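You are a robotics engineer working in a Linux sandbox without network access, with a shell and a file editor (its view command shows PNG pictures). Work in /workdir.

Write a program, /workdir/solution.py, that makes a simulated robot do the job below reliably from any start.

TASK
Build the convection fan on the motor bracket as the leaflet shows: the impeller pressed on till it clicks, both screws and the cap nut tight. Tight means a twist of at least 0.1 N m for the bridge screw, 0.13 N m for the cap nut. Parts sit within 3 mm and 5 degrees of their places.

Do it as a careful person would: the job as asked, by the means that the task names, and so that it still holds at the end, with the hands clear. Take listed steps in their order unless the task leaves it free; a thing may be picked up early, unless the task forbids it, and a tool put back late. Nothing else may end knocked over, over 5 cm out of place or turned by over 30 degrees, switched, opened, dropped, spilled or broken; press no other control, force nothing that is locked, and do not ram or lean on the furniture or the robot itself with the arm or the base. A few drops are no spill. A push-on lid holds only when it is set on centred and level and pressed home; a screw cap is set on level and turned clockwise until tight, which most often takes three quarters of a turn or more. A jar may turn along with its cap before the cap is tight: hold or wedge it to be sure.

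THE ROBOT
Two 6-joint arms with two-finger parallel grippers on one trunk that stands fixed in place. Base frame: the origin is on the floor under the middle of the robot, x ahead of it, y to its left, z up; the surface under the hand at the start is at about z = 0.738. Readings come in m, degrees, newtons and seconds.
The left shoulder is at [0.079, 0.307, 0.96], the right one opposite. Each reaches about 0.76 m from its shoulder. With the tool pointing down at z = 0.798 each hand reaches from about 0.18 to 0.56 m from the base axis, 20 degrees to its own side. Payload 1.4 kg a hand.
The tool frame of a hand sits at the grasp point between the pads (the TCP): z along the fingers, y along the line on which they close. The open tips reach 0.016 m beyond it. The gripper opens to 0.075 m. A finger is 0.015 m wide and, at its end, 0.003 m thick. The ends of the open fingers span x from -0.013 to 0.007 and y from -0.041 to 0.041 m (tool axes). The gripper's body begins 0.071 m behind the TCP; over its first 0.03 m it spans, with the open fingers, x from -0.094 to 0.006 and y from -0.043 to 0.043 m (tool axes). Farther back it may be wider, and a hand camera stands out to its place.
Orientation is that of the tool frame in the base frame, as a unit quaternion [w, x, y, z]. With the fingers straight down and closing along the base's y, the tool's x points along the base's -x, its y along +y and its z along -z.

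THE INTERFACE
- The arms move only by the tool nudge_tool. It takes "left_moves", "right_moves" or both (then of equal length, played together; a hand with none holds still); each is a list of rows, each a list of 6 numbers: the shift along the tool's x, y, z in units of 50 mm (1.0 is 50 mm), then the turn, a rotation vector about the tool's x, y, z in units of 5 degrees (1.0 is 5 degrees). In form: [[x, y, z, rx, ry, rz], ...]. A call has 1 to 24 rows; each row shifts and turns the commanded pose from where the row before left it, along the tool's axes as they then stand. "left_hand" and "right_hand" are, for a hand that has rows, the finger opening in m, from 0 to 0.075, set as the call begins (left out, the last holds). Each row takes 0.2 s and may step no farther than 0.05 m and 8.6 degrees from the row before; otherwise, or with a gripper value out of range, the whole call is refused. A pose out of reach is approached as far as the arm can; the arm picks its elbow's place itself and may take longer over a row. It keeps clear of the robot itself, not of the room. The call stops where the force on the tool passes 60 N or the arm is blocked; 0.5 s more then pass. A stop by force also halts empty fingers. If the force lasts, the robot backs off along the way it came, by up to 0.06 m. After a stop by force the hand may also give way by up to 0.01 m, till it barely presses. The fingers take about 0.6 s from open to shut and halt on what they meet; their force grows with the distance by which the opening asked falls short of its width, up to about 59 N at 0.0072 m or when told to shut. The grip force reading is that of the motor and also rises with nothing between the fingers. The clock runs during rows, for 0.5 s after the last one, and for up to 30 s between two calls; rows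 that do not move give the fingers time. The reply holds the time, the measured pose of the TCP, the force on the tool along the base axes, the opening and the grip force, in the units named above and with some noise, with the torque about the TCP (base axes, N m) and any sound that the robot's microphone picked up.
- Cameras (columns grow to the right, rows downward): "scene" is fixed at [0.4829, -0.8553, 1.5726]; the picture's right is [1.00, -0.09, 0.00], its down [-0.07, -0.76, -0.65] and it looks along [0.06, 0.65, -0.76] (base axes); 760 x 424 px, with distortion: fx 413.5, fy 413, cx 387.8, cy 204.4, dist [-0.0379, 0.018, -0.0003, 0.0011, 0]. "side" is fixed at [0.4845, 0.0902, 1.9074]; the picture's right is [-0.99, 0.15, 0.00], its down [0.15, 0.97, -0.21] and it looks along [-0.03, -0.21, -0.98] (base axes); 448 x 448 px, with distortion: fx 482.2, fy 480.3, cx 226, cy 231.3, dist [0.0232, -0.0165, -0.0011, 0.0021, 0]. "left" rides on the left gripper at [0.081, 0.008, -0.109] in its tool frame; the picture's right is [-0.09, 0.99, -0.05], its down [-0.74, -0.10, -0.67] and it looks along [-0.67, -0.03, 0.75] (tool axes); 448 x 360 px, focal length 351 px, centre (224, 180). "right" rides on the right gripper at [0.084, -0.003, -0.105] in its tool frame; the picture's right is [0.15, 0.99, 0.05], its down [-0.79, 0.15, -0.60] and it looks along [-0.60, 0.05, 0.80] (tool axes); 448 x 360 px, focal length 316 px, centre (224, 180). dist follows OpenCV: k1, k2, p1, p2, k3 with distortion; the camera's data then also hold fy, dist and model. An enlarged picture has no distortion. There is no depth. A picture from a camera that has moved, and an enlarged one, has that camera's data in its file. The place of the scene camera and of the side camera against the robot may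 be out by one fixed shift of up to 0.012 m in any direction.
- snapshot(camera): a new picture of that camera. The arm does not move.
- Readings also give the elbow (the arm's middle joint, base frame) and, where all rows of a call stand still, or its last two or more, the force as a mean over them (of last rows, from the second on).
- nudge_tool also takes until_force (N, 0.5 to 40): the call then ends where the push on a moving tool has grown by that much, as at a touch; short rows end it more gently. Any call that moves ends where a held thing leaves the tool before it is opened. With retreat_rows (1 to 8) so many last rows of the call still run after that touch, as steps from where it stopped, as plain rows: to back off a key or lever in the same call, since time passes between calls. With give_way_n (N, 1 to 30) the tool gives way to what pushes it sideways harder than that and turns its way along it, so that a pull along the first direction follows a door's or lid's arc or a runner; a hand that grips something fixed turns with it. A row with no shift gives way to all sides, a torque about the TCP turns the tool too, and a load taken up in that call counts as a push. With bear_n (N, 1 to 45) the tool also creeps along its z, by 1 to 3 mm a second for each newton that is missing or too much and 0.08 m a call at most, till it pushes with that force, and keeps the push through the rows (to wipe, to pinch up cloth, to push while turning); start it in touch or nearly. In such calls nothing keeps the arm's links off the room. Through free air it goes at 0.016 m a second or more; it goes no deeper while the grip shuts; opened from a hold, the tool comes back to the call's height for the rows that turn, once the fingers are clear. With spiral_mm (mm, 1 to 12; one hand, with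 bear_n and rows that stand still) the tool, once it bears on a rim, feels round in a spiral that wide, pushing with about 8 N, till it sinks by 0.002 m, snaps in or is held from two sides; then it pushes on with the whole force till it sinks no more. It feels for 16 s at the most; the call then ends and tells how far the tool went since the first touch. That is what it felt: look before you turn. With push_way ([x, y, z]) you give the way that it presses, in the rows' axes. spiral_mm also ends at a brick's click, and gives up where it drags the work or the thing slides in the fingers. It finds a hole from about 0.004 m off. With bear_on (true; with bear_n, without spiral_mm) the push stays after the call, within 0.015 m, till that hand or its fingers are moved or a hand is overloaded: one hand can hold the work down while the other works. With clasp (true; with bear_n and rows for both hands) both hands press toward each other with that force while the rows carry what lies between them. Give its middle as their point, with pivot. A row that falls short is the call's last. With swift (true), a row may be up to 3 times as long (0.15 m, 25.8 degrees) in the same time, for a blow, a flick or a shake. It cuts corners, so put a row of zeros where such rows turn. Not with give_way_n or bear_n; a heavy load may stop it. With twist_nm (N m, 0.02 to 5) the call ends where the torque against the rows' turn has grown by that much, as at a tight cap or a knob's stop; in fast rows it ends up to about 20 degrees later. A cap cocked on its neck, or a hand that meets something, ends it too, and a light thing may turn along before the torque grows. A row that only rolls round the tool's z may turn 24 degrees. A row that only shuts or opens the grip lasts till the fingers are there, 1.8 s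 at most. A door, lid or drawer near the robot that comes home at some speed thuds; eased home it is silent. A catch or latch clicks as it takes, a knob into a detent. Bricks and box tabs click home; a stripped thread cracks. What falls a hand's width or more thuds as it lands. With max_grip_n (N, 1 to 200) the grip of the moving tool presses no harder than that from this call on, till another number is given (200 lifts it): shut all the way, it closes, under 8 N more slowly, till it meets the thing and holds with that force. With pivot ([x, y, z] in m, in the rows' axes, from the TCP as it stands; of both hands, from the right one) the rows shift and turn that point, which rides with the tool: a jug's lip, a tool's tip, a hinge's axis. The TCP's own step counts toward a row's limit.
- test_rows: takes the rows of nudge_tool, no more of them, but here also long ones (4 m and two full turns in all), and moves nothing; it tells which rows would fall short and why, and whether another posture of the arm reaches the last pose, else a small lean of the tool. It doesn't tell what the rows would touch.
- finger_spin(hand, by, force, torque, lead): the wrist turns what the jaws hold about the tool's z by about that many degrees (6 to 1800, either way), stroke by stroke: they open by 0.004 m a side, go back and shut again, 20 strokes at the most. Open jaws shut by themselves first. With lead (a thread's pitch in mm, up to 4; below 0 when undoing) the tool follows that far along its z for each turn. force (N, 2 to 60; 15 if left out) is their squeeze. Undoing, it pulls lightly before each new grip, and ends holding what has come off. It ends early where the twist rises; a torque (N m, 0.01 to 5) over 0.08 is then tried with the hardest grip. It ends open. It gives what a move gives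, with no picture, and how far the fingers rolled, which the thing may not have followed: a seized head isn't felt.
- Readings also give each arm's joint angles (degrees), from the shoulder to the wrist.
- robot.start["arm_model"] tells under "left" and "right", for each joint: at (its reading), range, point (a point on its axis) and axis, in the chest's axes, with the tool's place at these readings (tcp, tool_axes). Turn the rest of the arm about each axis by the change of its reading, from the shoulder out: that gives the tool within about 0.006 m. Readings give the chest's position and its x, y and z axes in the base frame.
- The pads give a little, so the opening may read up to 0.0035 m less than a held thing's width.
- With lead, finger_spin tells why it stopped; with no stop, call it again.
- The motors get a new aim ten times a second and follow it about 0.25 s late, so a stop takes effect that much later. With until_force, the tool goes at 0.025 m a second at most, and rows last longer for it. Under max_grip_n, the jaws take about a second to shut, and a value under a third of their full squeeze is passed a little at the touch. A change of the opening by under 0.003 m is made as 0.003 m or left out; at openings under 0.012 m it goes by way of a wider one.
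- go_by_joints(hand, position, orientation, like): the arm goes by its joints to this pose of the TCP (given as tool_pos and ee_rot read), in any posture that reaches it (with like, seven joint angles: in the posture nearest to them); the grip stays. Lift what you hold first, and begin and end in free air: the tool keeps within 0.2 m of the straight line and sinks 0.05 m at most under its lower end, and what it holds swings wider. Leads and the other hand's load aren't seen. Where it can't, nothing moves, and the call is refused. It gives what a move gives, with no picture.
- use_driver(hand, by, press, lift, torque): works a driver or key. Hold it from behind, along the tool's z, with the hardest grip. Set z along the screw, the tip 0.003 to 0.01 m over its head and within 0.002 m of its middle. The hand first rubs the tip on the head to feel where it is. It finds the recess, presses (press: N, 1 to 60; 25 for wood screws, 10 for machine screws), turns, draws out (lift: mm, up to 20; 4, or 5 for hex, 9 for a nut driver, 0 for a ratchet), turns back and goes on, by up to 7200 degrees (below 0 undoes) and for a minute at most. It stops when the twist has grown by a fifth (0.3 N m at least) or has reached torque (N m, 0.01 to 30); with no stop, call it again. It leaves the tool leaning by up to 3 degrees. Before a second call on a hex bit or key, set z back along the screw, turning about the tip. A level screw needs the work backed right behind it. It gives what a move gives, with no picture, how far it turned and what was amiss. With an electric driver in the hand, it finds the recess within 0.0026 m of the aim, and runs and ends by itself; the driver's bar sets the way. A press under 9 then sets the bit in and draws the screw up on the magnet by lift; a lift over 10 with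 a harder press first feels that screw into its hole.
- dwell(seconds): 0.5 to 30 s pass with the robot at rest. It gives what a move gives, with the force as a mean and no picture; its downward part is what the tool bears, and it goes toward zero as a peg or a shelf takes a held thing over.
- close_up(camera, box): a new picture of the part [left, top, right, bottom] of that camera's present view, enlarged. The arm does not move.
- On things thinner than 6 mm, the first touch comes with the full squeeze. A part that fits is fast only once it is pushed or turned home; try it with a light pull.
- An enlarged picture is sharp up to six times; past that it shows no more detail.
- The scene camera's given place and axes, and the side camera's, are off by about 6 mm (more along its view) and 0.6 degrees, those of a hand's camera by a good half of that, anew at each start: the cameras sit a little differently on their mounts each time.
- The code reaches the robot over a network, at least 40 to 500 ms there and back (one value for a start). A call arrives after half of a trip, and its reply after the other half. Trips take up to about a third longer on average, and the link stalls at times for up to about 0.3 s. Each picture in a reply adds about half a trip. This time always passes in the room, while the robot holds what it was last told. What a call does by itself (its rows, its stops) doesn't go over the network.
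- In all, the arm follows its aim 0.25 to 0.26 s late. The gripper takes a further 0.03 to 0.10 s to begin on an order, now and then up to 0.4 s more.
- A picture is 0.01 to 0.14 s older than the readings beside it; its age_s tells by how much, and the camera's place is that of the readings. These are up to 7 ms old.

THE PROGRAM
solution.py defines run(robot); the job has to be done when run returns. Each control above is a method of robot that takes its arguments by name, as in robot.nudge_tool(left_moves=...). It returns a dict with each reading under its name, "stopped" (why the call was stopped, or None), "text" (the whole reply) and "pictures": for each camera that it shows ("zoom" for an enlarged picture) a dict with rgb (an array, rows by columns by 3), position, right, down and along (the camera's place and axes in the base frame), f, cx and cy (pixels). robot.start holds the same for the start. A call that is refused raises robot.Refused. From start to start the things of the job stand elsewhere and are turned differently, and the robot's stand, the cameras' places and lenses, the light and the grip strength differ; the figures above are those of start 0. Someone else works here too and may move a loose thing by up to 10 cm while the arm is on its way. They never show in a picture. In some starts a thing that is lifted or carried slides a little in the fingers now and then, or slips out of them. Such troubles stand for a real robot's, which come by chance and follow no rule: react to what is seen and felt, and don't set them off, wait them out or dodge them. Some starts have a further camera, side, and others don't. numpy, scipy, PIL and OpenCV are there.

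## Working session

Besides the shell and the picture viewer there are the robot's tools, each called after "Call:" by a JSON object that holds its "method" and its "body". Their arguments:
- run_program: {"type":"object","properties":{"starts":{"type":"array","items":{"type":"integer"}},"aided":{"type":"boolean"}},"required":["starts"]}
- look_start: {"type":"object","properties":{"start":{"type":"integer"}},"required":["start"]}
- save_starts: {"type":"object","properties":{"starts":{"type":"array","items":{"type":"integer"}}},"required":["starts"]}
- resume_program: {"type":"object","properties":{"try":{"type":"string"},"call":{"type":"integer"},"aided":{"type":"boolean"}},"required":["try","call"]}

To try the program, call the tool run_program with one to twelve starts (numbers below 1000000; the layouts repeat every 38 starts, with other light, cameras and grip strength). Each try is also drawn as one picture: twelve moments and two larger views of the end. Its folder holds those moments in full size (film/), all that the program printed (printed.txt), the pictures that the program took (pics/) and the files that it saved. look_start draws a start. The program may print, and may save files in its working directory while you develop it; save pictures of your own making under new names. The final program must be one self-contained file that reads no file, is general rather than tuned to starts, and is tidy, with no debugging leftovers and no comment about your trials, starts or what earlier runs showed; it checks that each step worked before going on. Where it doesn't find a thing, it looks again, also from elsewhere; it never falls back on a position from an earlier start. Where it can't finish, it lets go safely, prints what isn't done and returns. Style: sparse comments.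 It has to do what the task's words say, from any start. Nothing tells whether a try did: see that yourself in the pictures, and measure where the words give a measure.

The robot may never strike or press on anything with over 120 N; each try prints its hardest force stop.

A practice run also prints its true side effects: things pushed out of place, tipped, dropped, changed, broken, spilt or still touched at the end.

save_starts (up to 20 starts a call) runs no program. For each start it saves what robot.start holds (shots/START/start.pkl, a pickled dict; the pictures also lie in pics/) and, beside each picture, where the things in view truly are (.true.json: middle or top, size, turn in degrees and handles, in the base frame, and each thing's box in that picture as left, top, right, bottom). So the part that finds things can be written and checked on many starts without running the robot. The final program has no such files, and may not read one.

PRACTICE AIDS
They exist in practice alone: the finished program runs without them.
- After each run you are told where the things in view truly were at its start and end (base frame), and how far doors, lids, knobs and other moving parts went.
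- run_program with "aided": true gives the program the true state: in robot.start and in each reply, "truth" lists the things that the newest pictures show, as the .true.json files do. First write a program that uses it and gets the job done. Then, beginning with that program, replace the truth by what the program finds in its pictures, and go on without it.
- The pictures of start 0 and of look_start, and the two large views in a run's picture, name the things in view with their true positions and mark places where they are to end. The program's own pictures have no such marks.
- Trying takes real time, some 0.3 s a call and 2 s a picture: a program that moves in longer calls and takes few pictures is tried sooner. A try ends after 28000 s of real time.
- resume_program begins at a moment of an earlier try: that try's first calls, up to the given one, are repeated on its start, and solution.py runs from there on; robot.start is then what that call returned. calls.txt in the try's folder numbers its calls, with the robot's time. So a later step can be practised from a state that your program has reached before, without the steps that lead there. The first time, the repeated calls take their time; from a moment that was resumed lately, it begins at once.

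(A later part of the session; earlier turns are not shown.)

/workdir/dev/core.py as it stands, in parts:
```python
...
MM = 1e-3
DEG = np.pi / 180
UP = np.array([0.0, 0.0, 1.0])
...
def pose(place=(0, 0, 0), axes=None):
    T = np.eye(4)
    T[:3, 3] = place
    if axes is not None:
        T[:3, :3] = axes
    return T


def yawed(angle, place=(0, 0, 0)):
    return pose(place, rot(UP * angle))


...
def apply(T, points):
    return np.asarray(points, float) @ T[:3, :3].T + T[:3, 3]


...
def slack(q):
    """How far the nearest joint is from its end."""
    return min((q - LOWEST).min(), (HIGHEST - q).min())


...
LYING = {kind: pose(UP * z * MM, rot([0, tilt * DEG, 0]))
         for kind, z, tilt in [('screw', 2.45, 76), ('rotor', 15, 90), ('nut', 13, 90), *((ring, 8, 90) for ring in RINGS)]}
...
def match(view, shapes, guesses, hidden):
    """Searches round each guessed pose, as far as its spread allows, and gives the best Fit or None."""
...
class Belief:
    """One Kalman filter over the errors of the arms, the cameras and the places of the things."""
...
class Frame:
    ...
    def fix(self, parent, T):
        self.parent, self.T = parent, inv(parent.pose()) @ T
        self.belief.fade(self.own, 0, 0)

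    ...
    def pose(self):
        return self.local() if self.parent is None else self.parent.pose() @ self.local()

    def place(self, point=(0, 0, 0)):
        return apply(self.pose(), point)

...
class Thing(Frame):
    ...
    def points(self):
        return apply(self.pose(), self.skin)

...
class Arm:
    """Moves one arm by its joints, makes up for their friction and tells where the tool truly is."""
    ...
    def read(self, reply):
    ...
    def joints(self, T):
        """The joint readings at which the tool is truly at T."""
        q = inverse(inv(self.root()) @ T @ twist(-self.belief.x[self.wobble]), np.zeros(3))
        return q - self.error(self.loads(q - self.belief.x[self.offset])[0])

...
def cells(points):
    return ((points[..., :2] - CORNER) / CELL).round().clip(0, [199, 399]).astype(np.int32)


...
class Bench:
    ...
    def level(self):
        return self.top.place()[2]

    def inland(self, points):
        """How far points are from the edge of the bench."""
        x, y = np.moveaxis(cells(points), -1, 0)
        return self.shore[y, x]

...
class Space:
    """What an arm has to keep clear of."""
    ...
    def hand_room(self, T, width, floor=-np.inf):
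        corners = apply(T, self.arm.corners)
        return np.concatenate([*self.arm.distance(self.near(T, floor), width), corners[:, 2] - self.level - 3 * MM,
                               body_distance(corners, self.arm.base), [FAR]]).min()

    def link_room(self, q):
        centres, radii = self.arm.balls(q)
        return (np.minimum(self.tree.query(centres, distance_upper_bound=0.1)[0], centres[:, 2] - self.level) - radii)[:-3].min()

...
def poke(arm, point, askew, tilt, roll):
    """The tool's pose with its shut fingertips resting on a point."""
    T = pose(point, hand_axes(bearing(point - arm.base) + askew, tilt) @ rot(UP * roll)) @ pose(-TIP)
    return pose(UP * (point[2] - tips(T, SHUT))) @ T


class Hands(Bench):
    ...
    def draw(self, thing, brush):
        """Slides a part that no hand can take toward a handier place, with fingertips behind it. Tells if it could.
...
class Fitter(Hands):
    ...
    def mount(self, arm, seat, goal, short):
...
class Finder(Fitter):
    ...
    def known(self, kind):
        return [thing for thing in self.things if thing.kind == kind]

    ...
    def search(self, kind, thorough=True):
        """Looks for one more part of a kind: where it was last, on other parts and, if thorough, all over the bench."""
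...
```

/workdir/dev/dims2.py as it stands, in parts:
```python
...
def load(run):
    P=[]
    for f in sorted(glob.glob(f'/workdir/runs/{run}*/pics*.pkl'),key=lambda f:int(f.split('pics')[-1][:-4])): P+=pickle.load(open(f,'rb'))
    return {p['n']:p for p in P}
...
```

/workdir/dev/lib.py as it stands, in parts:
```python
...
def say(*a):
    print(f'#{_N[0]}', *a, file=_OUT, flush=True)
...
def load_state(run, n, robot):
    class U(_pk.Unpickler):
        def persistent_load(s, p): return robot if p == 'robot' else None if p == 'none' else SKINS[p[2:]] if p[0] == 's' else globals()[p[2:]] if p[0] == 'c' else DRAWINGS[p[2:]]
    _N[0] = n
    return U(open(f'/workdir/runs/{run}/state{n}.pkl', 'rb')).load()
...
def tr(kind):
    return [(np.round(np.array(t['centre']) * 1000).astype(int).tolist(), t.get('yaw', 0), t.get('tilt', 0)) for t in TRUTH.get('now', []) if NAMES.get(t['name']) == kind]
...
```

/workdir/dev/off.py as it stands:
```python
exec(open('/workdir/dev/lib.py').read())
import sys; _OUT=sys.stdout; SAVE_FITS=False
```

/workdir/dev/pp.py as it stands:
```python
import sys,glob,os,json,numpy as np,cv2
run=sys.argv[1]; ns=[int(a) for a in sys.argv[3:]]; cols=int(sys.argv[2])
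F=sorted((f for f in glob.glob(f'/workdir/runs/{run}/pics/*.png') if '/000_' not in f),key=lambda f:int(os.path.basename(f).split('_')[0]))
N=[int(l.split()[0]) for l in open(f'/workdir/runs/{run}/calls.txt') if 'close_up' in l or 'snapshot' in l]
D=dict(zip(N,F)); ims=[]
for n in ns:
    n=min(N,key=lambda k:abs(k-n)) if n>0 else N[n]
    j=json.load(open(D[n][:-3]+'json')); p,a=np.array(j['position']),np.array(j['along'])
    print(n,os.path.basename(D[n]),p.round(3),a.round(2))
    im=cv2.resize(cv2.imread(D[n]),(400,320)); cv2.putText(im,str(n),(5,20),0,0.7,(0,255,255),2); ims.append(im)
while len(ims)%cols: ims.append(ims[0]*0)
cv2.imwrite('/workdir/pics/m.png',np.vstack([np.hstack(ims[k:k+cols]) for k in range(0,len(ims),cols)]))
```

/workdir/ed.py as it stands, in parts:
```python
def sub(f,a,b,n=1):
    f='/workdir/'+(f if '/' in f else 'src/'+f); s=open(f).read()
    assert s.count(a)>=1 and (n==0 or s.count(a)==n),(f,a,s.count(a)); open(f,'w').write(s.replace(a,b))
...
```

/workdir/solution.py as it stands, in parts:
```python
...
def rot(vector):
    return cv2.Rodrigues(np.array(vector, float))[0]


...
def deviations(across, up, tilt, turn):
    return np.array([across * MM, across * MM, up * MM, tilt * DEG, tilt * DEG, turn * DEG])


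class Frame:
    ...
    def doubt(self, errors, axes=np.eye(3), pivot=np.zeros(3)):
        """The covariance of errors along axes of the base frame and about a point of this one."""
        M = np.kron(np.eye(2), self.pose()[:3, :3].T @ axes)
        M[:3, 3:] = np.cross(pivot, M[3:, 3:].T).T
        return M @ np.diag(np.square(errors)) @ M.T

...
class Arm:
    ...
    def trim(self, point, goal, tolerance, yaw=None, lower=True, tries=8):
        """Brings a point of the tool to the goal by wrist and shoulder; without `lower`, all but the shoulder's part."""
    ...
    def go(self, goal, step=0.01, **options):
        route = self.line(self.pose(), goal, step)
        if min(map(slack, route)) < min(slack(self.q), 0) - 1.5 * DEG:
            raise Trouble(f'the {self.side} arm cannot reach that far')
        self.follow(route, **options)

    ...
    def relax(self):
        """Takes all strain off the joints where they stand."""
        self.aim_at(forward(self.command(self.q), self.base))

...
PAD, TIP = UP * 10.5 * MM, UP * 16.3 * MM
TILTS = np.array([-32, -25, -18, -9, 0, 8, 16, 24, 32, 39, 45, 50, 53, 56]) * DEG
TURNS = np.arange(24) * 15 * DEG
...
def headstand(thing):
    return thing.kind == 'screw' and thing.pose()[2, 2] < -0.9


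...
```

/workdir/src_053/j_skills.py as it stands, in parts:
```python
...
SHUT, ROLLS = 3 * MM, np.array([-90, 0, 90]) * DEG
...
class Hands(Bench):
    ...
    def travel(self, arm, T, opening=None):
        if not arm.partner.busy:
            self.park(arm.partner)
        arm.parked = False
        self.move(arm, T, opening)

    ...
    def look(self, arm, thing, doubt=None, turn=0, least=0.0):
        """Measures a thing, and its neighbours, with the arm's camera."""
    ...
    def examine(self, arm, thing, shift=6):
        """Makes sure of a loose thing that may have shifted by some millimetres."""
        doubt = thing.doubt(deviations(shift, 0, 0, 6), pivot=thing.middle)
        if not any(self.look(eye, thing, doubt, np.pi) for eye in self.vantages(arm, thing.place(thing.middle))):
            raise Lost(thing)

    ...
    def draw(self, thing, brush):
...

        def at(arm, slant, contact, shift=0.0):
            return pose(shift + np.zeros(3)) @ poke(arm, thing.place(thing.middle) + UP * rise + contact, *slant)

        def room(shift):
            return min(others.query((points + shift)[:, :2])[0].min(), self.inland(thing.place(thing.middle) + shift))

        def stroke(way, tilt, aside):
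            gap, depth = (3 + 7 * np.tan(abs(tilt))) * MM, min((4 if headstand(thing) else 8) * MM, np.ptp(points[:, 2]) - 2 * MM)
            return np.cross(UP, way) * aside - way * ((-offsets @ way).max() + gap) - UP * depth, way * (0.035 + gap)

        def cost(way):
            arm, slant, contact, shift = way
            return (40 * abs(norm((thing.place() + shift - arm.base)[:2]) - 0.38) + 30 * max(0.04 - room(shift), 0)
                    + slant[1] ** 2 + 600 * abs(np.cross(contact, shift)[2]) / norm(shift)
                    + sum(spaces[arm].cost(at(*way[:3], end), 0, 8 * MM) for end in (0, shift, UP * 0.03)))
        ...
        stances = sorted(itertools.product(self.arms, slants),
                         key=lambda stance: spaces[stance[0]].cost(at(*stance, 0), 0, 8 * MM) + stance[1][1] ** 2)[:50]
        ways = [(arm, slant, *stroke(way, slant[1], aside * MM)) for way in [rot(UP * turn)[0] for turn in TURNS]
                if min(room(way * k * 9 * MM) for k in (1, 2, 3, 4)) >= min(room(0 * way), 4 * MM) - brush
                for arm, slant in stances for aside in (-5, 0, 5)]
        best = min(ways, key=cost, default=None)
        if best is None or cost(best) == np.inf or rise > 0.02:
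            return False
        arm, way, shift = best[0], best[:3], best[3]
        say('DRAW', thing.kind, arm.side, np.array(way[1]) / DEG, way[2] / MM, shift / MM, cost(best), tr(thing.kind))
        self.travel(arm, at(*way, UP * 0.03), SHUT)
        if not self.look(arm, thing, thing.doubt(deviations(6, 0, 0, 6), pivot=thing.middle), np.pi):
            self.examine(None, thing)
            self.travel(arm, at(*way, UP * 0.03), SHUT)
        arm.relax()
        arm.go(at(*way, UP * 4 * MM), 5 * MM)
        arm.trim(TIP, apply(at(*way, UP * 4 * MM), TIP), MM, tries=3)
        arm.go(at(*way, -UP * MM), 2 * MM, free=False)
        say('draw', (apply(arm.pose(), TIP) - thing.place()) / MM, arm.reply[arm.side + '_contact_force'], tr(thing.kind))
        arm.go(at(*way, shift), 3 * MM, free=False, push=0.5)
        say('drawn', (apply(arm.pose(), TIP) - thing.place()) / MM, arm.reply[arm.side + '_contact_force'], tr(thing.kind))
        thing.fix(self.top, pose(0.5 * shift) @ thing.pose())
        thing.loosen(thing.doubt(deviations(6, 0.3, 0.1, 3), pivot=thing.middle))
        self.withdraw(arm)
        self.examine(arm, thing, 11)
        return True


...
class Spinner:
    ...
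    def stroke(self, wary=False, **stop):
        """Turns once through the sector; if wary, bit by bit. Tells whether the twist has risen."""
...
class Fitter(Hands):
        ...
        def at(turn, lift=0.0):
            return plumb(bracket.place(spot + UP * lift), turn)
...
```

```bash
cd /workdir && python3 - <<'E'
import json,glob
for s in (104,142,180,218):
    T=json.load(open(f'shots/{s}/pics/000_scene.true.json'))
    T=T if isinstance(T,list) else T.get('things',T)
    print(s,[(t['centre'],t.get('yaw')) for t in T if 'screw' in t['name']])
print([(t['name'],t.get('centre',t.get('top')),t['size']) for t in T])
E
python3 dev/pp.py 053_start104 4 150 156 162 168 174 180 186 192 198 204 210 216
```

```text
104 [([0.771, 0.228, 0.735], -23.0), ([0.459, 0.219, 0.735], -175.0)]
142 [([0.77, 0.227, 0.735], -25.0), ([0.454, 0.22, 0.735], -107.0)]
180 [([0.771, 0.223, 0.735], 80.0), ([0.464, 0.218, 0.735], 143.0)]
218 [([0.77, 0.225, 0.735], -6.0), ([0.46, 0.222, 0.735], 168.0)]
[('motor bracket', [0.62, 0.01, 0.76], [0.16, 0.11, 0.058]), ('long spacer', [0.442, -0.153, 0.739], [0.016, 0.016, 0.016]), ('short spacer', [0.419, -0.08, 0.737], [0.016, 0.016, 0.012]), ('long spacer', [0.436, -0.11, 0.739], [0.016, 0.016, 0.016]), ('short spacer', [0.416, -0.172, 0.737], [0.016, 0.016, 0.012]), ('motor rotor', [0.377, 0.183, 0.791], [0.03, 0.03, 0.119]), ('motor stator', [0.49, 0.148, 0.746], [0.104, 0.054, 0.029]), ('thrust bush', [0.507, -0.03, 0.736], [0.016, 0.016, 0.01]), ('bearing bridge', [0.394, 0.321, 0.736], [0.074, 0.022, 0.009]), ('cooling disc', [0.471, 0.025, 0.737], [0.054, 0.054, 0.012]), ('shaft collar', [0.504, -0.068, 0.737], [0.016, 0.016, 0.012]), ('fiber washer', [0.505, -0.127, 0.745], [0.022, 0.022, 0.004]), ('bridge screw', [0.77, 0.225, 0.735],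 [0.011, 0.011, 0.016]), ('bridge screw', [0.46, 0.222, 0.735], [0.011, 0.011, 0.016]), ('fan impeller', [0.58, -0.277, 0.74], [0.136, 0.136, 0.018]), ('cap nut', [0.709, -0.09, 0.74], [0.027, 0.027, 0.017])]
148 174_zoom.png [0.38 0.45 0.88] [ 0.53  0.27 -0.81]
156 183_zoom.png [0.385 0.443 0.888] [ 0.52  0.26 -0.81]
162 190_left.png [0.545 0.16  0.82 ] [ 0.49 -0.84 -0.24]
169 198_left.png [0.485 0.225 0.804] [-0.44 -0.87 -0.21]
177 207_left.png [0.486 0.226 0.813] [-0.42 -0.88 -0.23]
180 210_zoom.png [0.405 0.222 0.993] [ 0.1  -0.6  -0.79]
182 213_zoom.png [0.701 0.331 0.812] [ 0.62 -0.75 -0.23]
191 222_zoom.png [0.668 0.359 0.814] [ 0.61 -0.76 -0.21]
202 234_zoom.png [0.654 0.365 0.828] [ 0.67 -0.64 -0.37]
202 234_zoom.png [0.654 0.365 0.828] [ 0.67 -0.64 -0.37]
209 242_zoom.png [ 0.328 -0.187  0.849] [ 0.76  0.36 -0.53]
217 251_zoom.png [0.339 0.002 0.893] [ 0.4   0.75 -0.52]
```

View /workdir/pics/m.png

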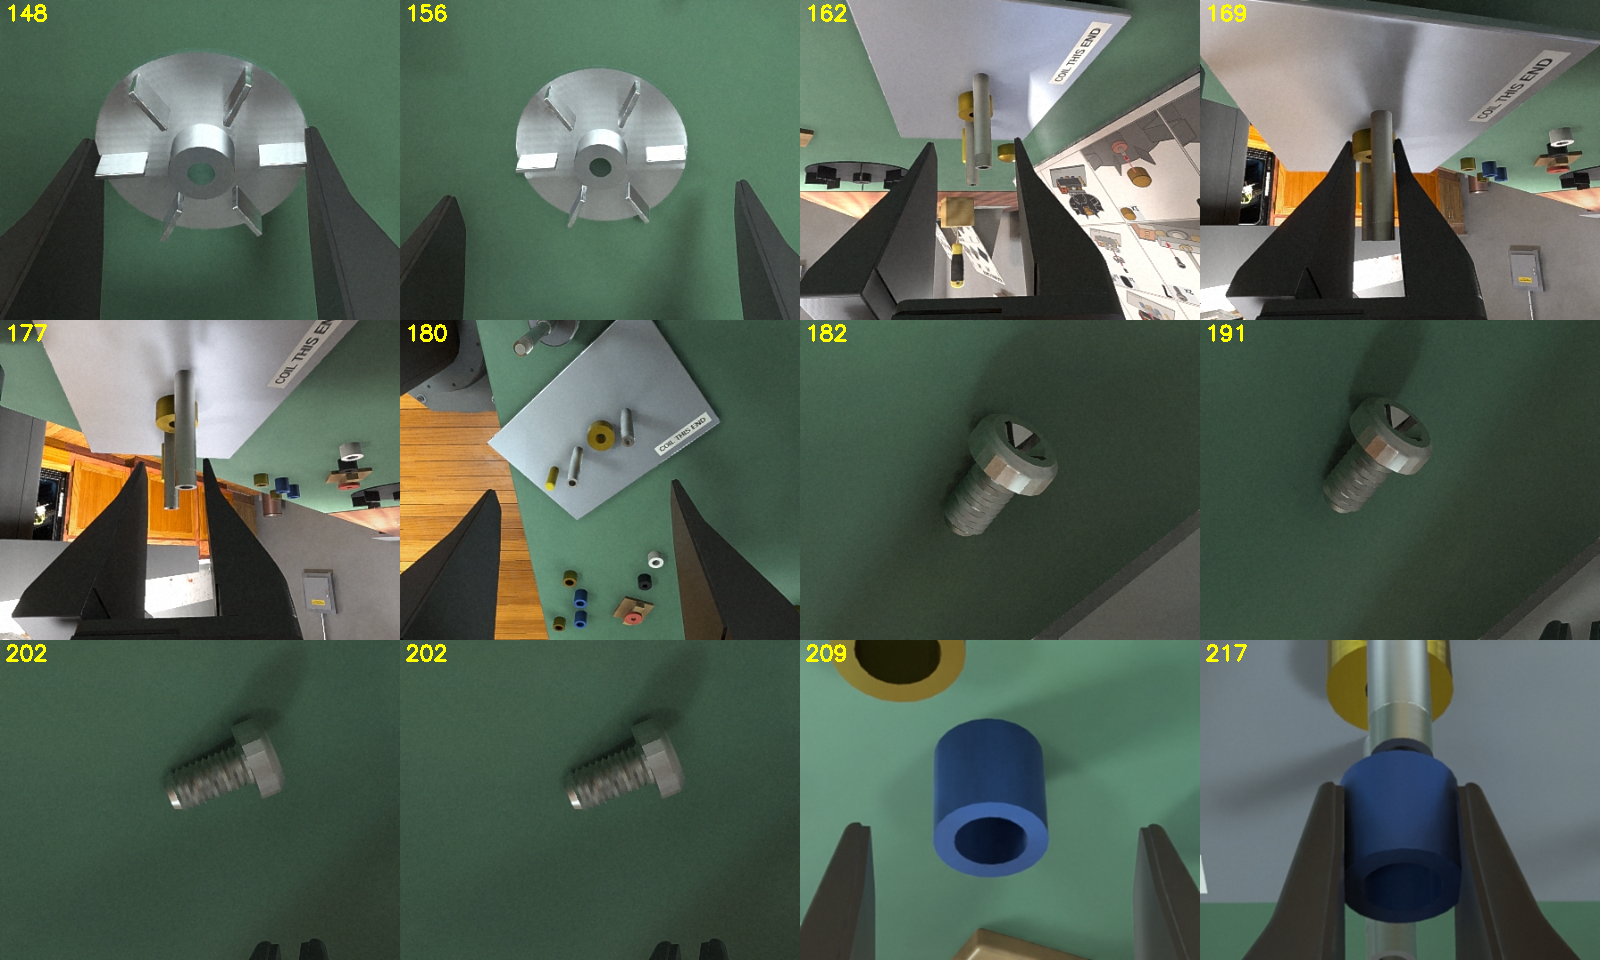

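```bash
cd /workdir && cat > dev/far.py <<'E'
exec(open('/workdir/dev/replay.py').read())
import pickle,time
def setup(start,xy,yaw,dz=0):
    S=pickle.load(open(f'/workdir/shots/{start}/start.pkl','rb'))
    B=load_state('044_start66',145,None)
    for s in B.seats: s.twists=[]
    th=max(B.known('screw'),key=lambda t:t.place()[0])
    arm=[a for a in B.arms if a.side=='left'][0]
    class R: start=S
    A=Arm(R,'left',Belief())
    arm.mount,arm.hulls,arm.corners,arm.field=A.mount,A.hulls,A.corners,A.field
    T=json.load(open(f'/workdir/shots/{start}/pics/000_scene.true.json')); T=T if isinstance(T,list) else T['things']
    lev=[t['centre'][2]-t['size'][2]/2 for t in T if t['name']=='motor bracket'][0]
    arm.base=arm.base+UP*(B.level()-lev+dz)
    P=yawed(yaw*DEG)@LYING['screw']; P=pose([*xy,B.level()]-apply(P,th.middle)*[1,1,0])@P
    th.fix(B.top,P)
    return B,arm,th
class Stop(Exception): pass
def stop(*a,**k): raise Stop
if __name__=='__main__':
  for start in map(int,sys.argv[1:]):
    for xy,yaw in (((.771,.228),67),((.771,.228),170),((.76,.30),20),((.775,.24),120),((.74,.25),0)):
        B,arm,th=setup(start,xy,yaw); B.travel=stop; t=time.time()
        print(start,xy,yaw,arm.mount[:3,3]/MM,end=' ')
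        try: print([B.draw(th,b) for b in (0,.04)])
        except Stop: pass
        print('   %.0f s'%(time.time()-t))
E
nproc; for s in 104 142 180 218; do OMP_NUM_THREADS=1 python3 dev/far.py $s > /tmp/far$s.txt 2>&1 & done; wait; cat /tmp/far{104,142,180,218}.txt | cut -c1-200
```

```text
2
104 (0.771, 0.228) 67 [  82.31   15.24 -103.81] [False, False]
   28 s
104 (0.771, 0.228) 170 [  82.31   15.24 -103.81] [False, False]
   28 s
104 (0.76, 0.3) 20 [  82.31   15.24 -103.81] [False, False]
   23 s
104 (0.775, 0.24) 120 [  82.31   15.24 -103.81] [False, False]
   26 s
104 (0.74, 0.25) 0 [  82.31   15.24 -103.81] #145 DRAW screw left [ 0. 45. 60.] [ -3.73 -13.91  -8.  ] [11.65 43.47  0.  ] 16.096288768513464 []
   18 s
142 (0.771, 0.228) 67 [  82.98   13.31 -104.92] [False, False]
   28 s
142 (0.771, 0.228) 170 [  82.98   13.31 -104.92] [False, False]
   27 s
142 (0.76, 0.3) 20 [  82.98   13.31 -104.92] [False, False]
   22 s
142 (0.775, 0.24) 120 [  82.98   13.31 -104.92] [False, False]
   25 s
142 (0.74, 0.25) 0 [  82.98   13.31 -104.92] #145 DRAW screw left [ 30.  50. -30.] [ -4.08 -15.21  -8.  ] [11.99 44.76  0.  ] 16.269542854231172 []
   19 s
180 (0.771, 0.228) 67 [  85.34   13.16 -107.74] [False, False]
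   25 s
180 (0.771, 0.228) 170 [  85.34   13.16 -107.74] [False, False]
   23 s
180 (0.76, 0.3) 20 [  85.34   13.16 -107.74] [False, False]
   23 s
180 (0.775, 0.24) 120 [  85.34   13.16 -107.74] [False, False]
   25 s
180 (0.74, 0.25) 0 [  85.34   13.16 -107.74] #145 DRAW screw left [ 30.  50. -30.] [ -4.08 -15.21  -8.  ] [11.99 44.76  0.  ] 15.92027166501924 []
   21 s
218 (0.771, 0.228) 67 [  80.32    8.93 -106.45] [False, False]
   28 s
218 (0.771, 0.228) 170 [  80.32    8.93 -106.45] [False, False]
   28 s
218 (0.76, 0.3) 20 [  80.32    8.93 -106.45] [False, False]
   22 s
218 (0.775, 0.24) 120 [  80.32    8.93 -106.45] [False, False]
   26 s
218 (0.74, 0.25) 0 [  80.32    8.93 -106.45] #145 DRAW screw left [ 20.  53. -30.] [ 18.28 -10.56  -8.  ] [-40.95  23.64   0.  ] 13.370865741686195 []
   19 s
```

```bash
cd /workdir && cat > /tmp/t2.py <<'E'
__name__='x'
exec(open('/workdir/dev/far.py').read())
B,arm,th=setup(104,(.74,.25),0)
print(arm.base,B.level())
im=np.zeros((400,200,3),np.uint8); im[B.shore>0]=(60,90,60)
for p in B.clutter[np.argsort(B.clutter[:,2])]:
    c=cells(p[None])[0].round().astype(int)
    if 0<=c[0]<200 and 0<=c[1]<400: im[c[1],c[0]]=(0,0,min(255,80+int((p[2]-B.level())*900)))
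for t in B.things:
    for c in cells(t.points()).round().astype(int): im[c[1],c[0]]=(255,255,255)
cv2.imwrite('/workdir/pics/m.png',cv2.resize(im[::-1].transpose(1,0,2)[::-1],None,fx=3,fy=3,interpolation=0))
sp=Space(B,arm,[th])
for xy in ((.771,.228),(.76,.30)):
  c=np.array([*xy,B.level()]); u=(c-arm.base)*[1,1,0]; print('dist',norm(u),B.inland(c)); u/=norm(u)
  for roll in range(-75,76,15):
    best=[]
    for askew in range(-40,41,10):
        for tilt in np.arange(44,72,2):
            for d in np.arange(0.045,-0.04,-0.003):
                P=c+u*d; P[2]=B.level()+3*MM
                T=poke(arm,P,askew*DEG,tilt*DEG,roll*DEG); q=arm.joints(T)
                if slack(q)>3*DEG:
                    r=min(sp.hand_room(T,0,0),sp.link_room(q))
                    if r>1.2*MM: best.append((round(d/MM),askew,int(tilt),round(float(sp.hand_room(T,0,0))/MM,1),round(float(sp.link_room(q))/MM,1),(q/DEG).round().tolist()))
                    break
    print(roll,max(best) if best else None)
E
python3 /tmp/t2.py
```

```text
[0.06 0.3  0.96] 0.729618474144586
dist 0.7145267104874387 0.37235352
-75 (-6, 20, 46, 3.3, 14.5, [-5.0, 85.0, -59.0, 20.0, -12.0, -90.0])
-60 (9, 20, 54, 2.0, 21.0, [-6.0, 87.0, -59.0, 10.0, -15.0, -73.0])
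-45 (-3, 10, 52, 1.3, 5.2, [-4.0, 85.0, -59.0, 12.0, -5.0, -51.0])
-30 (-9, 10, 52, 2.1, 12.1, [-5.0, 84.0, -58.0, 13.0, -6.0, -36.0])
-15 (-21, 10, 50, 4.9, 19.8, [-6.0, 83.0, -57.0, 15.0, -6.0, -22.0])
0 (-15, 0, 52, 1.2, 13.4, [-5.0, 84.0, -58.0, 13.0, 2.0, -0.0])
15 (-18, 10, 52, 5.2, 39.0, [-8.0, 84.0, -59.0, 14.0, -8.0, 6.0])
30 (3, -10, 56, 4.3, 13.6, [-5.0, 86.0, -59.0, 8.0, 10.0, 35.0])
45 (21, -10, 62, 3.9, 17.6, [-6.0, 88.0, -57.0, -2.0, 10.0, 49.0])
60 (27, -10, 62, 2.5, 23.3, [-7.0, 90.0, -60.0, -2.0, 9.0, 64.0])
75 (-9, -10, 46, 1.4, 32.2, [-7.0, 84.0, -57.0, 17.0, 7.0, 80.0])
dist 0.6999000071438777 0.322214
-75 (0, 40, 50, 3.7, 8.0, [-5.0, 85.0, -57.0, 22.0, -31.0, -108.0])
-60 (6, 40, 56, 1.4, 13.8, [-5.0, 86.0, -57.0, 15.0, -35.0, -90.0])
-45 None
-30 (-39, 40, 46, 4.2, 6.3, [-4.0, 80.0, -56.0, 29.0, -29.0, -65.0])
-15 (-21, 30, 50, 4.9, 3.0, [-4.0, 83.0, -58.0, 21.0, -24.0, -39.0])
0 (-24, 30, 52, 1.2, 12.9, [-5.0, 83.0, -57.0, 18.0, -26.0, -24.0])
15 (-30, 30, 52, 5.0, 22.2, [-6.0, 83.0, -58.0, 19.0, -26.0, -10.0])
30 None
45 (21, 10, 62, 3.9, 10.4, [-5.0, 88.0, -57.0, -2.0, -12.0, 37.0])
60 (30, 10, 66, 2.0, 9.8, [-6.0, 91.0, -58.0, -8.0, -13.0, 53.0])
75 (27, 10, 64, 1.5, 10.7, [-7.0, 91.0, -56.0, -7.0, -14.0, 67.0])
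```

View /workdir/pics/m.png

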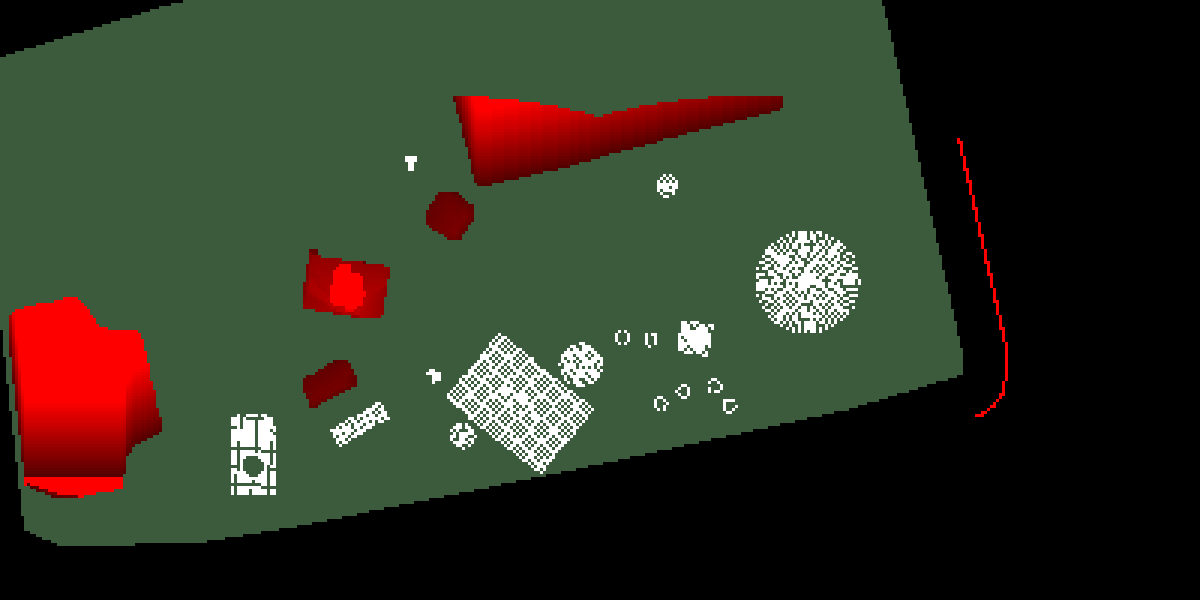

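```bash
cd /workdir && md5sum solution.py && grep -E "DRAW|drawn|PLAN screw|PICK screw|halfway screw|prepare screw|TROUBLE|GAVE|limit|DONE" runs/044_start66/log.txt | cut -c1-200 | sed -n 17,50p
```

```text
0e931274549b45f2bcc7fa189840d2d3  solution.py
#206 DRAW screw left [-20.  53.  60.] [16.67  0.   -8.  ] [-47.29  -0.     0.  ] 11.560346593242308 [([758, 226, 735], -127.0, 76), ([459, 221, 735], -91.0, 76)]
#214 drawn [-29.16   9.87   8.06] [4.6, 0.4, -1.5] [([727, 220, 736], -107.0, 89), ([459, 221, 735], -91.0, 76)]
#216 prepare screw [14.0, 14.0]
#216 DRAW screw left [ 10.  50. -30.] [ 13.27 -13.27  -8.  ] [-32.77  32.77   0.  ] 7.897141476056946 [([727, 219, 735], -103.0, 76), ([459, 221, 735], -91.0, 76)]
#230 drawn [-25.87  17.39   5.52] [4.3, -0.1, -0.9] [([714, 241, 736], -143.0, 82), ([459, 221, 735], -91.0, 76)]
#232 prepare screw [14.0, 14.0]
#232 DRAW screw left [ 30.  45. -30.] [ 12.35 -12.35  -8.  ] [-31.82  31.82   0.  ] 6.092821685314728 [([714, 242, 735], -141.0, 76), ([459, 221, 735], -91.0, 76)]
#240 drawn [-23.6   20.7    4.79] [4.1, -1.5, -1.2] [([698, 261, 736], -156.0, 89), ([459, 221, 735], -91.0, 76)]
#242 prepare screw [np.float64(2.132086992885834), np.float64(2.132086992885834)]
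#530 PLAN screw 1.9144252347386481
#530 PICK screw [463.64 225.14 731.73] left tilt 24.0 room 9.57866115715223 cost 0.44470198354825496 Style(x=0, z=13.8, width=11, floor=0, cost=0, axis=None, turn=0, lean=0) q [-14.48  39.04  18.22  2
#713 PLAN screw inf
#713 halfway screw 1 4.459142080835225 inf
#713 PICK screw [701.94 255.34 731.87] left tilt 45.0 room 6.481671999841515 cost 2.1327473334380387 Style(x=0, z=np.float64(7.7), width=np.float64(15.4), floor=0, cost=1.5, axis=2, turn=0, lean=0) q 
#739 PLAN screw 1.6923549896235097
#739 PICK screw [363.26 273.5  732.06] left tilt -18.0 room 6.664827421087033 cost 0.3381802407143347 Style(x=0, z=13.8, width=11, floor=0, cost=0, axis=None, turn=0, lean=0) q [ 11.25  46.45  11.9   
#1276 DONE
```

```bash
cd /workdir && cat > /tmp/e1.py <<'E'
exec(open('/workdir/ed.py').read())
s=open('/workdir/src/j_skills.py').read()
a=s[s.index("        def cost(way):\n            arm, slant, contact, shift = way"):s.index("        arm, way, shift = best[0], best[:3], best[3]")]
b='''        def strain(arm, slant, contact, ends=(0,)):
            return slant[1] ** 2 + sum(spaces[arm].cost(at(arm, slant, contact, end), 0, 8 * MM) for end in ends)

        def outcome(arm, _, contact, shift):
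            reach = norm((thing.place() + shift - arm.base)[:2])
            return (40 * abs(reach - 0.38) + 200 * max(reach - 0.6, 0) + 30 * max(0.04 - room(shift), 0)
                    + 600 * abs(np.cross(contact, shift)[2]) / norm(shift))
        slants = itertools.product(np.arange(-60, 61, 10) * DEG, [*TILTS, 59 * DEG, 62 * DEG, 65 * DEG], TURNS[:13] - np.pi / 2)
        stances = list(itertools.product(self.arms, slants))
        stances = {stance for contact in (0, np.array([0.02, 0, -8 * MM]))
                   for stance in sorted(stances, key=lambda stance: strain(*stance, contact))[:45]}
        ways = [(arm, slant, *stroke(way, slant[1], aside * MM)) for way in [rot(UP * turn)[0] for turn in TURNS]
                if min(room(way * k * 9 * MM) for k in (1, 2, 3, 4)) >= min(room(0 * way), 4 * MM) - brush
                for arm, slant in stances for aside in (-5, 0, 5)]
        least, best = np.inf, None
        for cost, way in sorted(((outcome(*way), way) for way in ways), key=lambda pair: pair[0]):
            if cost < least and cost + strain(*way[:3]) < least:
                least, best = min((least, best), (cost + strain(*way[:3], (0, way[3], UP * 0.03)), way), key=lambda pair: pair[0])
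        if best is None or rise > 0.02:
            return False
'''
sub('j_skills.py',a,b)
sub('j_skills.py',"shift / MM, cost(best), tr(thing.kind))","shift / MM, least - outcome(*best), tr(thing.kind))")
E
python3 /tmp/e1.py && ./build.sh dev/full.py && cp final_053.py solution.py && for s in 104 180; do OMP_NUM_THREADS=1 python3 dev/far.py $s > /tmp/far$s.txt 2>&1 & done; wait; cat /tmp/far{104,180}.txt | cut -c1-200
```

```text
104 (0.771, 0.228) 67 [  82.31   15.24 -103.81] [False, False]
   15 s
104 (0.771, 0.228) 170 [  82.31   15.24 -103.81] [False, False]
   15 s
104 (0.76, 0.3) 20 [  82.31   15.24 -103.81] [False, False]
   13 s
104 (0.775, 0.24) 120 [  82.31   15.24 -103.81] [False, False]
   15 s
104 (0.74, 0.25) 0 [  82.31   15.24 -103.81] #145 DRAW screw left [ 30.  53. -45.] [19.91 -5.33 -8.  ] [-45.68  12.24   0.  ] 3.3574743902055104 []
   5 s
180 (0.771, 0.228) 67 [  85.34   13.16 -107.74] [False, False]
   15 s
180 (0.771, 0.228) 170 [  85.34   13.16 -107.74] [False, False]
   15 s
180 (0.76, 0.3) 20 [  85.34   13.16 -107.74] [False, False]
   13 s
180 (0.775, 0.24) 120 [  85.34   13.16 -107.74] [False, False]
   15 s
180 (0.74, 0.25) 0 [  85.34   13.16 -107.74] #145 DRAW screw left [ 20.  50. -45.] [19.32  0.   -8.  ] [-46.34  -0.     0.  ] 1.855211322528893 []
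   5 s
```

```bash
cd /workdir && cat > /tmp/t3.py <<'E'
__name__='x'
exec(open('/workdir/dev/far.py').read())
for xy,yaw in (((.771,.228),67),((.76,.30),20)):
  B,arm,th=setup(104,xy,yaw)
  sp=Space(B,arm,[th]); c=th.place(th.middle); off=th.points()-c; rise=off[norm(off[:, :2], axis=1) < 0.012, 2].max()
  print(xy,'rise',rise/MM,'height',(c[2]+rise-B.level())/MM)
  out=[]
  for askew,tilt,roll in itertools.product(range(-60,61,10),(45,50,53,56,59,62,65),range(-90,91,15)):
    def f(v):
        T=poke(arm,c+UP*rise+np.array(v)*MM,askew*DEG,tilt*DEG,roll*DEG); q=arm.joints(T)
        return np.round([slack(q)/DEG,sp.hand_room(T,0,0)/MM,sp.link_room(q)/MM],1).tolist()
    a=f((10,0,-8))
    if a[0]>3 and min(a[1:])>0: print(askew,tilt,roll,a,f((22,0,-8)),f((22,0,22)),f((-25,0,-8)))
E
python3 /tmp/t3.py
```

```text
(0.771, 0.228) rise 6.611757165360332 height 11.105997183177507
-20 56 60 [7.7, 7.7, 2.9] [-12.8, 11.4, 4.8] [-12.8, 25.0, 4.2] [34.2, 1.2, 1.9]
-10 56 60 [8.7, 4.0, 24.0] [-12.8, 8.3, 24.0] [-12.8, 24.9, 23.5] [34.7, -4.0, 19.1]
-10 59 45 [10.9, 4.4, 16.9] [-12.8, 9.3, 18.2] [-4.1, 24.6, 18.0] [35.8, 0.1, 14.8]
-10 59 60 [15.8, 1.2, 21.2] [1.8, 4.9, 23.4] [6.1, 25.0, 23.3] [37.2, -7.2, 11.8]
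-10 62 45 [17.3, 1.3, 14.3] [4.5, 4.1, 16.4] [8.5, 25.0, 16.3] [37.3, -2.9, 6.9]
20 56 -60 [9.0, 1.2, 20.1] [-12.8, 3.7, 20.5] [-12.8, 20.5, 20.0] [34.8, -1.7, 14.9]
(0.76, 0.3) rise 6.611757165360332 height 11.105997183177507
0 50 75 [6.4, 11.6, 0.9] [-12.8, 18.9, 1.8] [-12.8, 25.0, 1.4] [33.7, 4.3, -0.7]
10 56 60 [5.1, 2.5, 16.4] [-12.8, 10.1, 16.1] [-12.8, 12.2, 15.6] [33.1, -6.1, 14.2]
10 56 75 [9.5, 8.3, 20.3] [-12.8, 14.5, 21.1] [-7.1, 21.9, 20.6] [35.0, -8.9, 10.7]
10 59 60 [13.1, 0.5, 15.5] [-4.6, 8.4, 17.9] [1.7, 10.2, 17.9] [36.6, -6.1, 8.2]
10 59 75 [15.7, 4.2, 19.9] [1.5, 9.5, 21.9] [6.7, 21.0, 21.8] [35.9, -6.9, 6.3]
```

```bash
cd /workdir && cat > /tmp/e2.py <<'E'
exec(open('/workdir/ed.py').read())
s=open('/workdir/src/j_skills.py').read()
a=s[s.index("        def at(arm, slant, contact, shift=0.0):"):s.index("        thing.fix(self.top, pose(0.5 * shift) @ thing.pose())")]
b='''        def at(arm, slant, contact):
            return poke(arm, thing.place(thing.middle) + UP * rise + contact, *slant)

        def strain(arm, slant, contact):
            return slant[1] ** 2 / 3 + spaces[arm].cost(at(arm, slant, contact), 0, 8 * MM)

        def room(shift):
            return min(others.query((points + shift)[:, :2])[0].min(), self.inland(thing.place(thing.middle) + shift))

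        def stroke(arm, slant, way, aside):
            gap = (3 + 7 * np.tan(abs(slant[1]))) * MM
            shift = way * (0.035 + gap)
            reach = norm((thing.place() + shift - arm.base)[:2])
            cost = 40 * abs(reach - 0.38) + 200 * max(reach - 0.6, 0) + 30 * max(0.04 - room(shift), 0) + 600 * abs(aside)
            return cost, arm, slant, np.cross(UP, way) * aside - way * ((-offsets @ way).max() + gap) - UP * depth, shift
        depth = min((4 if headstand(thing) else 8) * MM, np.ptp(points[:, 2]) - 2 * MM)
        slants = itertools.product(np.arange(-60, 61, 10) * DEG, [*TILTS, 59 * DEG, 62 * DEG, 65 * DEG], TURNS[:13] - np.pi / 2)
        stances = list(itertools.product(self.arms, slants))
        stances = [stance for contact in (0, np.array([0.02, 0, -depth]))
                   for stance in sorted(stances, key=lambda stance: strain(*stance, contact) + stance[1][1] ** 2)[:45]]
        ways = [way for way in [rot(UP * turn)[0] for turn in TURNS]
                if min(room(way * k * 9 * MM) for k in (1, 2, 3, 4)) >= min(room(0 * way), 4 * MM) - brush]
        strokes = [stroke(*stance, way, aside * MM) for stance in stances for way in ways for aside in (-5, 0, 5)]
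        least, best = np.inf, None
        for cost, arm, slant, contact, shift in sorted(strokes, key=lambda stroke: stroke[0]):
            for lift in (0, 0.03):
                cost += strain(arm, slant, contact + UP * lift) if cost < least else 0
            for curl in (0, 7, 14) * int(cost < least):  # far out, the hand steepens as it comes nearer
                last = slant - np.array([0, curl * DEG, 0])
                total = cost + 0.02 * curl + max(strain(arm, slant + k * (last - slant), contact + k * shift) for k in (0.5, 1))
                if total < least:
                    least, best = total, (arm, slant, last, contact, shift)
        if best is None or rise > 0.02:
            return False
        arm, slant, last, contact, shift = best
        say('DRAW', thing.kind, arm.side, np.array(slant) / DEG, last[1] / DEG, contact / MM, shift / MM, least, tr(thing.kind))
        self.travel(arm, at(arm, slant, contact + UP * 0.03), SHUT)
        if not self.look(arm, thing, thing.doubt(deviations(6, 0, 0, 6), pivot=thing.middle), np.pi):
            self.examine(None, thing)
            self.travel(arm, at(arm, slant, contact + UP * 0.03), SHUT)
        arm.relax()
        arm.go(at(arm, slant, contact + UP * 4 * MM), 5 * MM)
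        arm.trim(TIP, apply(at(arm, slant, contact + UP * 4 * MM), TIP), MM, tries=3)
        arm.go(at(arm, slant, contact - UP * MM), 2 * MM, free=False)
        say('draw', (apply(arm.pose(), TIP) - thing.place(thing.middle)) / MM, arm.reply[arm.side + '_contact_force'], tr(thing.kind))
        arm.go(at(arm, last, contact + shift), 3 * MM, free=False, push=0.5)
        say('drawn', (apply(arm.pose(), TIP) - thing.place(thing.middle)) / MM, arm.reply[arm.side + '_contact_force'], tr(thing.kind))
'''
sub('j_skills.py',a,b)
E
python3 /tmp/e2.py && ./build.sh dev/full.py && cp final_053.py solution.py && for s in "104 142" "180 218"; do OMP_NUM_THREADS=1 python3 dev/far.py $s > "/tmp/far$s.txt" 2>&1 & done; wait; cat "/tmp/far104 142.txt" "/tmp/far180 218.txt" | paste - - | cut -c1-200
```

```text
104 (0.771, 0.228) 67 [  82.31   15.24 -103.81] #145 DRAW screw left [-10.  62.  45.] 48.0 [21.45 -5.75 -8.  ] [-49.42  13.24   0.  ] 30.194401280137946 []	   5 s
104 (0.771, 0.228) 170 [  82.31   15.24 -103.81] #145 DRAW screw left [-10.  59.  60.] 45.00000000000001 [21.38  5.73 -8.  ] [-47.96 -12.85   0.  ] 32.52876551710375 []	   4 s
104 (0.76, 0.3) 20 [  82.31   15.24 -103.81] #145 DRAW screw left [10. 59. 75.] 45.00000000000001 [19.8  11.43 -8.  ] [-43.   -24.82   0.  ] 25.08610710342419 []	   6 s
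104 (0.775, 0.24) 120 [  82.31   15.24 -103.81] #145 DRAW screw left [-10.  62.  60.] 48.0 [21.99  0.   -8.  ] [-51.17  -0.     0.  ] 29.144048171237447 []	   4 s
104 (0.74, 0.25) 0 [  82.31   15.24 -103.81] #145 DRAW screw left [-10.  50.  60.] 36.0 [18.99 -5.09 -8.  ] [-44.76  11.99   0.  ] 17.331772386274803 []	   5 s
142 (0.771, 0.228) 67 [  82.98   13.31 -104.92] #145 DRAW screw left [-10.  62.  45.] 48.0 [21.45 -5.75 -8.  ] [-49.42  13.24   0.  ] 30.664044459986407 []	   4 s
142 (0.771, 0.228) 170 [  82.98   13.31 -104.92] #145 DRAW screw left [-10.  59.  60.] 45.00000000000001 [21.38  5.73 -8.  ] [-47.96 -12.85   0.  ] 32.52876551710375 []	   4 s
142 (0.76, 0.3) 20 [  82.98   13.31 -104.92] #145 DRAW screw left [10. 59. 75.] 45.00000000000001 [19.8  11.43 -8.  ] [-43.   -24.82   0.  ] 25.587915060594874 []	   5 s
142 (0.775, 0.24) 120 [  82.98   13.31 -104.92] #145 DRAW screw left [-10.  62.  60.] 48.0 [21.99  0.   -8.  ] [-51.17  -0.     0.  ] 29.144048171237447 []	   4 s
142 (0.74, 0.25) 0 [  82.98   13.31 -104.92] #145 DRAW screw left [-10.  50.  60.] 36.0 [18.99 -5.09 -8.  ] [-44.76  11.99   0.  ] 17.331772386274803 []	   5 s
180 (0.771, 0.228) 67 [  85.34   13.16 -107.74] #145 DRAW screw left [-10.  59.  60.] 45.00000000000001 [20.35 11.75 -8.  ] [-43.   -24.82   0.  ] 31.220724944653725 []	   5 s
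180 (0.771, 0.228) 170 [  85.34   13.16 -107.74] #145 DRAW screw left [-10.  59.  60.] 45.00000000000001 [21.38  5.73 -8.  ] [-47.96 -12.85   0.  ] 32.52876551710375 []	   4 s
180 (0.76, 0.3) 20 [  85.34   13.16 -107.74] #145 DRAW screw left [10. 59. 75.] 45.00000000000001 [19.8  11.43 -8.  ] [-43.   -24.82   0.  ] 27.712306966956973 []	   6 s
180 (0.775, 0.24) 120 [  85.34   13.16 -107.74] #145 DRAW screw left [-10.  62.  60.] 48.0 [21.99  0.   -8.  ] [-51.17  -0.     0.  ] 29.144048171237447 []	   4 s
180 (0.74, 0.25) 0 [  85.34   13.16 -107.74] #145 DRAW screw left [-10.  50.  60.] 36.0 [18.99 -5.09 -8.  ] [-44.76  11.99   0.  ] 17.331772386274803 []	   5 s
218 (0.771, 0.228) 67 [  80.32    8.93 -106.45] #145 DRAW screw left [-10.  62.  45.] 48.0 [21.45 -5.75 -8.  ] [-49.42  13.24   0.  ] 31.1867705074679 []	   4 s
218 (0.771, 0.228) 170 [  80.32    8.93 -106.45] #145 DRAW screw left [-10.  59.  60.] 45.00000000000001 [21.38  5.73 -8.  ] [-47.96 -12.85   0.  ] 32.52876551710375 []	   4 s
218 (0.76, 0.3) 20 [  80.32    8.93 -106.45] #145 DRAW screw left [10. 59. 75.] 45.00000000000001 [19.8  11.43 -8.  ] [-43.   -24.82   0.  ] 27.356022416593294 []	   5 s
218 (0.775, 0.24) 120 [  80.32    8.93 -106.45] #145 DRAW screw left [-10.  62.  60.] 48.0 [21.99  0.   -8.  ] [-51.17  -0.     0.  ] 29.144048171237447 []	   4 s
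218 (0.74, 0.25) 0 [  80.32    8.93 -106.45] #145 DRAW screw left [-10.  50.  60.] 36.0 [18.99 -5.09 -8.  ] [-44.76  11.99   0.  ] 17.4180632309575 []	   5 s
```

```bash
cd /workdir && cat > dev/tq2.py <<'E'
import re,sys,glob
rows=[]
for run in sys.argv[1:]:
  for f in sorted(glob.glob(f'/workdir/runs/{run}_start*/log.txt')):
    cur=None; y0=None
    for l in open(f):
        m=re.match(r'#\d+ seated .* T\(.*? y(-?\d+)',l)
        if 'MOUNT' in l:
            if cur: rows.append((f,cur))
            cur=[] if 'screw' in l else None; last=None; tot=0; prev=0
        elif m and cur is not None and not cur: last=int(m[1])
        elif cur is not None and ' stroke ' in l:
            m=re.search(r'stroke (\w+) (-?\d+) ([-\d.]+) \[.*?\] ([\d.]+) ([-\d.]+) T(?:\(.*? y(-?\d+))?',l)
            y=m[6] and int(m[6]); d=None if y is None or last is None else (last-y+40)%360-40; last=y
            cur.append((int(m[2]),d,float(m[5])))
    if cur: rows.append((f,cur))
out=[]
for f,c in rows:
    tot=sum(s if d is None else d for s,d,t in c)/360
    out.append((max(t for _,_,t in c[-3:]),f.split('/')[3],round(tot,2),sum(d is None for _,d,_ in c),' '.join(f'{d}:{t:.2f}' for _,d,t in c[-7:])))
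print(len(out))
for o in sorted(out)[:22]: print(*o)
print(sorted(o[2] for o in out if o[3]==0))
E
python3 dev/tq2.py 044 048 049 050 052
```

```text
87
0.12 050_start95 5.49 0 118:0.04 114:0.15 94:0.14 0:0.09 0:0.09 0:0.07 0:0.12
0.13 050_start96 5.47 0 0:0.06 0:0.02 2:0.07 1:0.05 0:0.08 4:0.13 0:0.11
0.14 048_start55 5.38 0 77:0.16 52:0.08 1:0.08 0:0.12 1:0.11 1:0.14 1:0.10
0.14 050_start87 5.31 0 62:0.10 50:0.21 29:0.24 20:0.06 1:0.12 3:0.06 1:0.14
0.16 049_start82 5.33 0 71:0.05 69:0.07 51:0.14 29:0.19 7:0.11 5:0.14 1:0.16
0.17 050_start87 5.36 0 94:0.04 93:0.19 53:0.04 1:0.03 1:0.03 1:0.13 0:0.17
0.17 050_start96 5.49 0 112:0.06 109:0.04 109:0.09 111:0.10 108:0.10 105:0.16 9:0.17
0.18 048_start51 5.3 0 86:0.11 87:0.09 86:0.06 83:0.18 59:0.12 39:0.14 2:0.18
0.18 048_start57 5.5 0 6:0.20 3:0.20 4:0.10 2:0.12 2:0.11 1:0.07 2:0.18
0.2 049_start78 5.37 0 78:0.09 79:0.10 78:0.06 74:0.11 68:0.18 37:0.20 38:0.20
0.21 044_start44 5.33 20 None:0.07 None:0.05 None:0.06 None:0.05 None:0.15 None:0.21 None:0.11
0.21 044_start54 5.42 0 61:0.24 60:0.20 61:0.11 60:0.11 56:0.15 59:0.20 55:0.21
0.22 048_start47 5.31 0 78:0.07 79:0.02 78:0.06 78:0.04 77:0.11 71:0.22 37:0.22
0.22 048_start47 5.36 0 86:0.06 86:0.09 86:0.07 75:0.18 33:0.10 10:0.17 1:0.22
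0.22 048_start50 5.33 0 45:0.11 43:0.12 41:0.17 32:0.22 39:0.22 20:0.07 1:0.18
0.22 048_start50 5.36 0 86:0.07 87:0.07 85:0.05 87:0.04 82:0.10 54:0.22 37:0.22
0.22 048_start55 5.31 0 70:0.08 70:0.08 69:0.08 68:0.10 66:0.19 36:0.16 13:0.22
0.22 049_start76 5.28 0 80:0.02 77:0.04 78:0.03 79:0.06 75:0.12 72:0.22 29:0.22
0.23 044_start42 5.39 0 87:0.06 86:0.08 89:0.05 86:0.10 81:0.15 37:0.23 1:0.19
0.23 049_start78 5.36 0 85:0.11 86:0.07 86:0.04 87:0.07 80:0.18 41:0.21 15:0.23
0.23 049_start79 5.39 0 86:0.09 87:0.08 86:0.02 86:0.13 84:0.16 37:0.12 9:0.23
0.23 050_start88 5.31 0 87:0.10 87:0.03 87:0.03 85:0.13 61:0.15 30:0.16 12:0.23
[5.28, 5.28, 5.29, 5.29, 5.3, 5.3, 5.31, 5.31, 5.31, 5.31, 5.31, 5.32, 5.33, 5.33, 5.33, 5.33, 5.33, 5.33, 5.34, 5.34, 5.35, 5.36, 5.36, 5.36, 5.36, 5.36, 5.37, 5.38, 5.38, 5.39, 5.39, 5.39, 5.39, 5.39, 5.39, 5.4, 5.4, 5.42, 5.42, 5.42, 5.42, 5.42, 5.42, 5.43, 5.44, 5.44, 5.44, 5.44, 5.44, 5.44, 5.44, 5.45, 5.45, 5.45, 5.46, 5.46, 5.46, 5.46, 5.47, 5.47, 5.47, 5.47, 5.49, 5.49, 5.49, 5.49, 5.49, 5.49, 5.49, 5.49, 5.5, 5.5, 5.5, 5.5, 5.5, 5.5, 5.5, 5.5, 5.51, 5.54, 5.55, 5.57, 5.58, 5.59, 5.61, 5.61]
```

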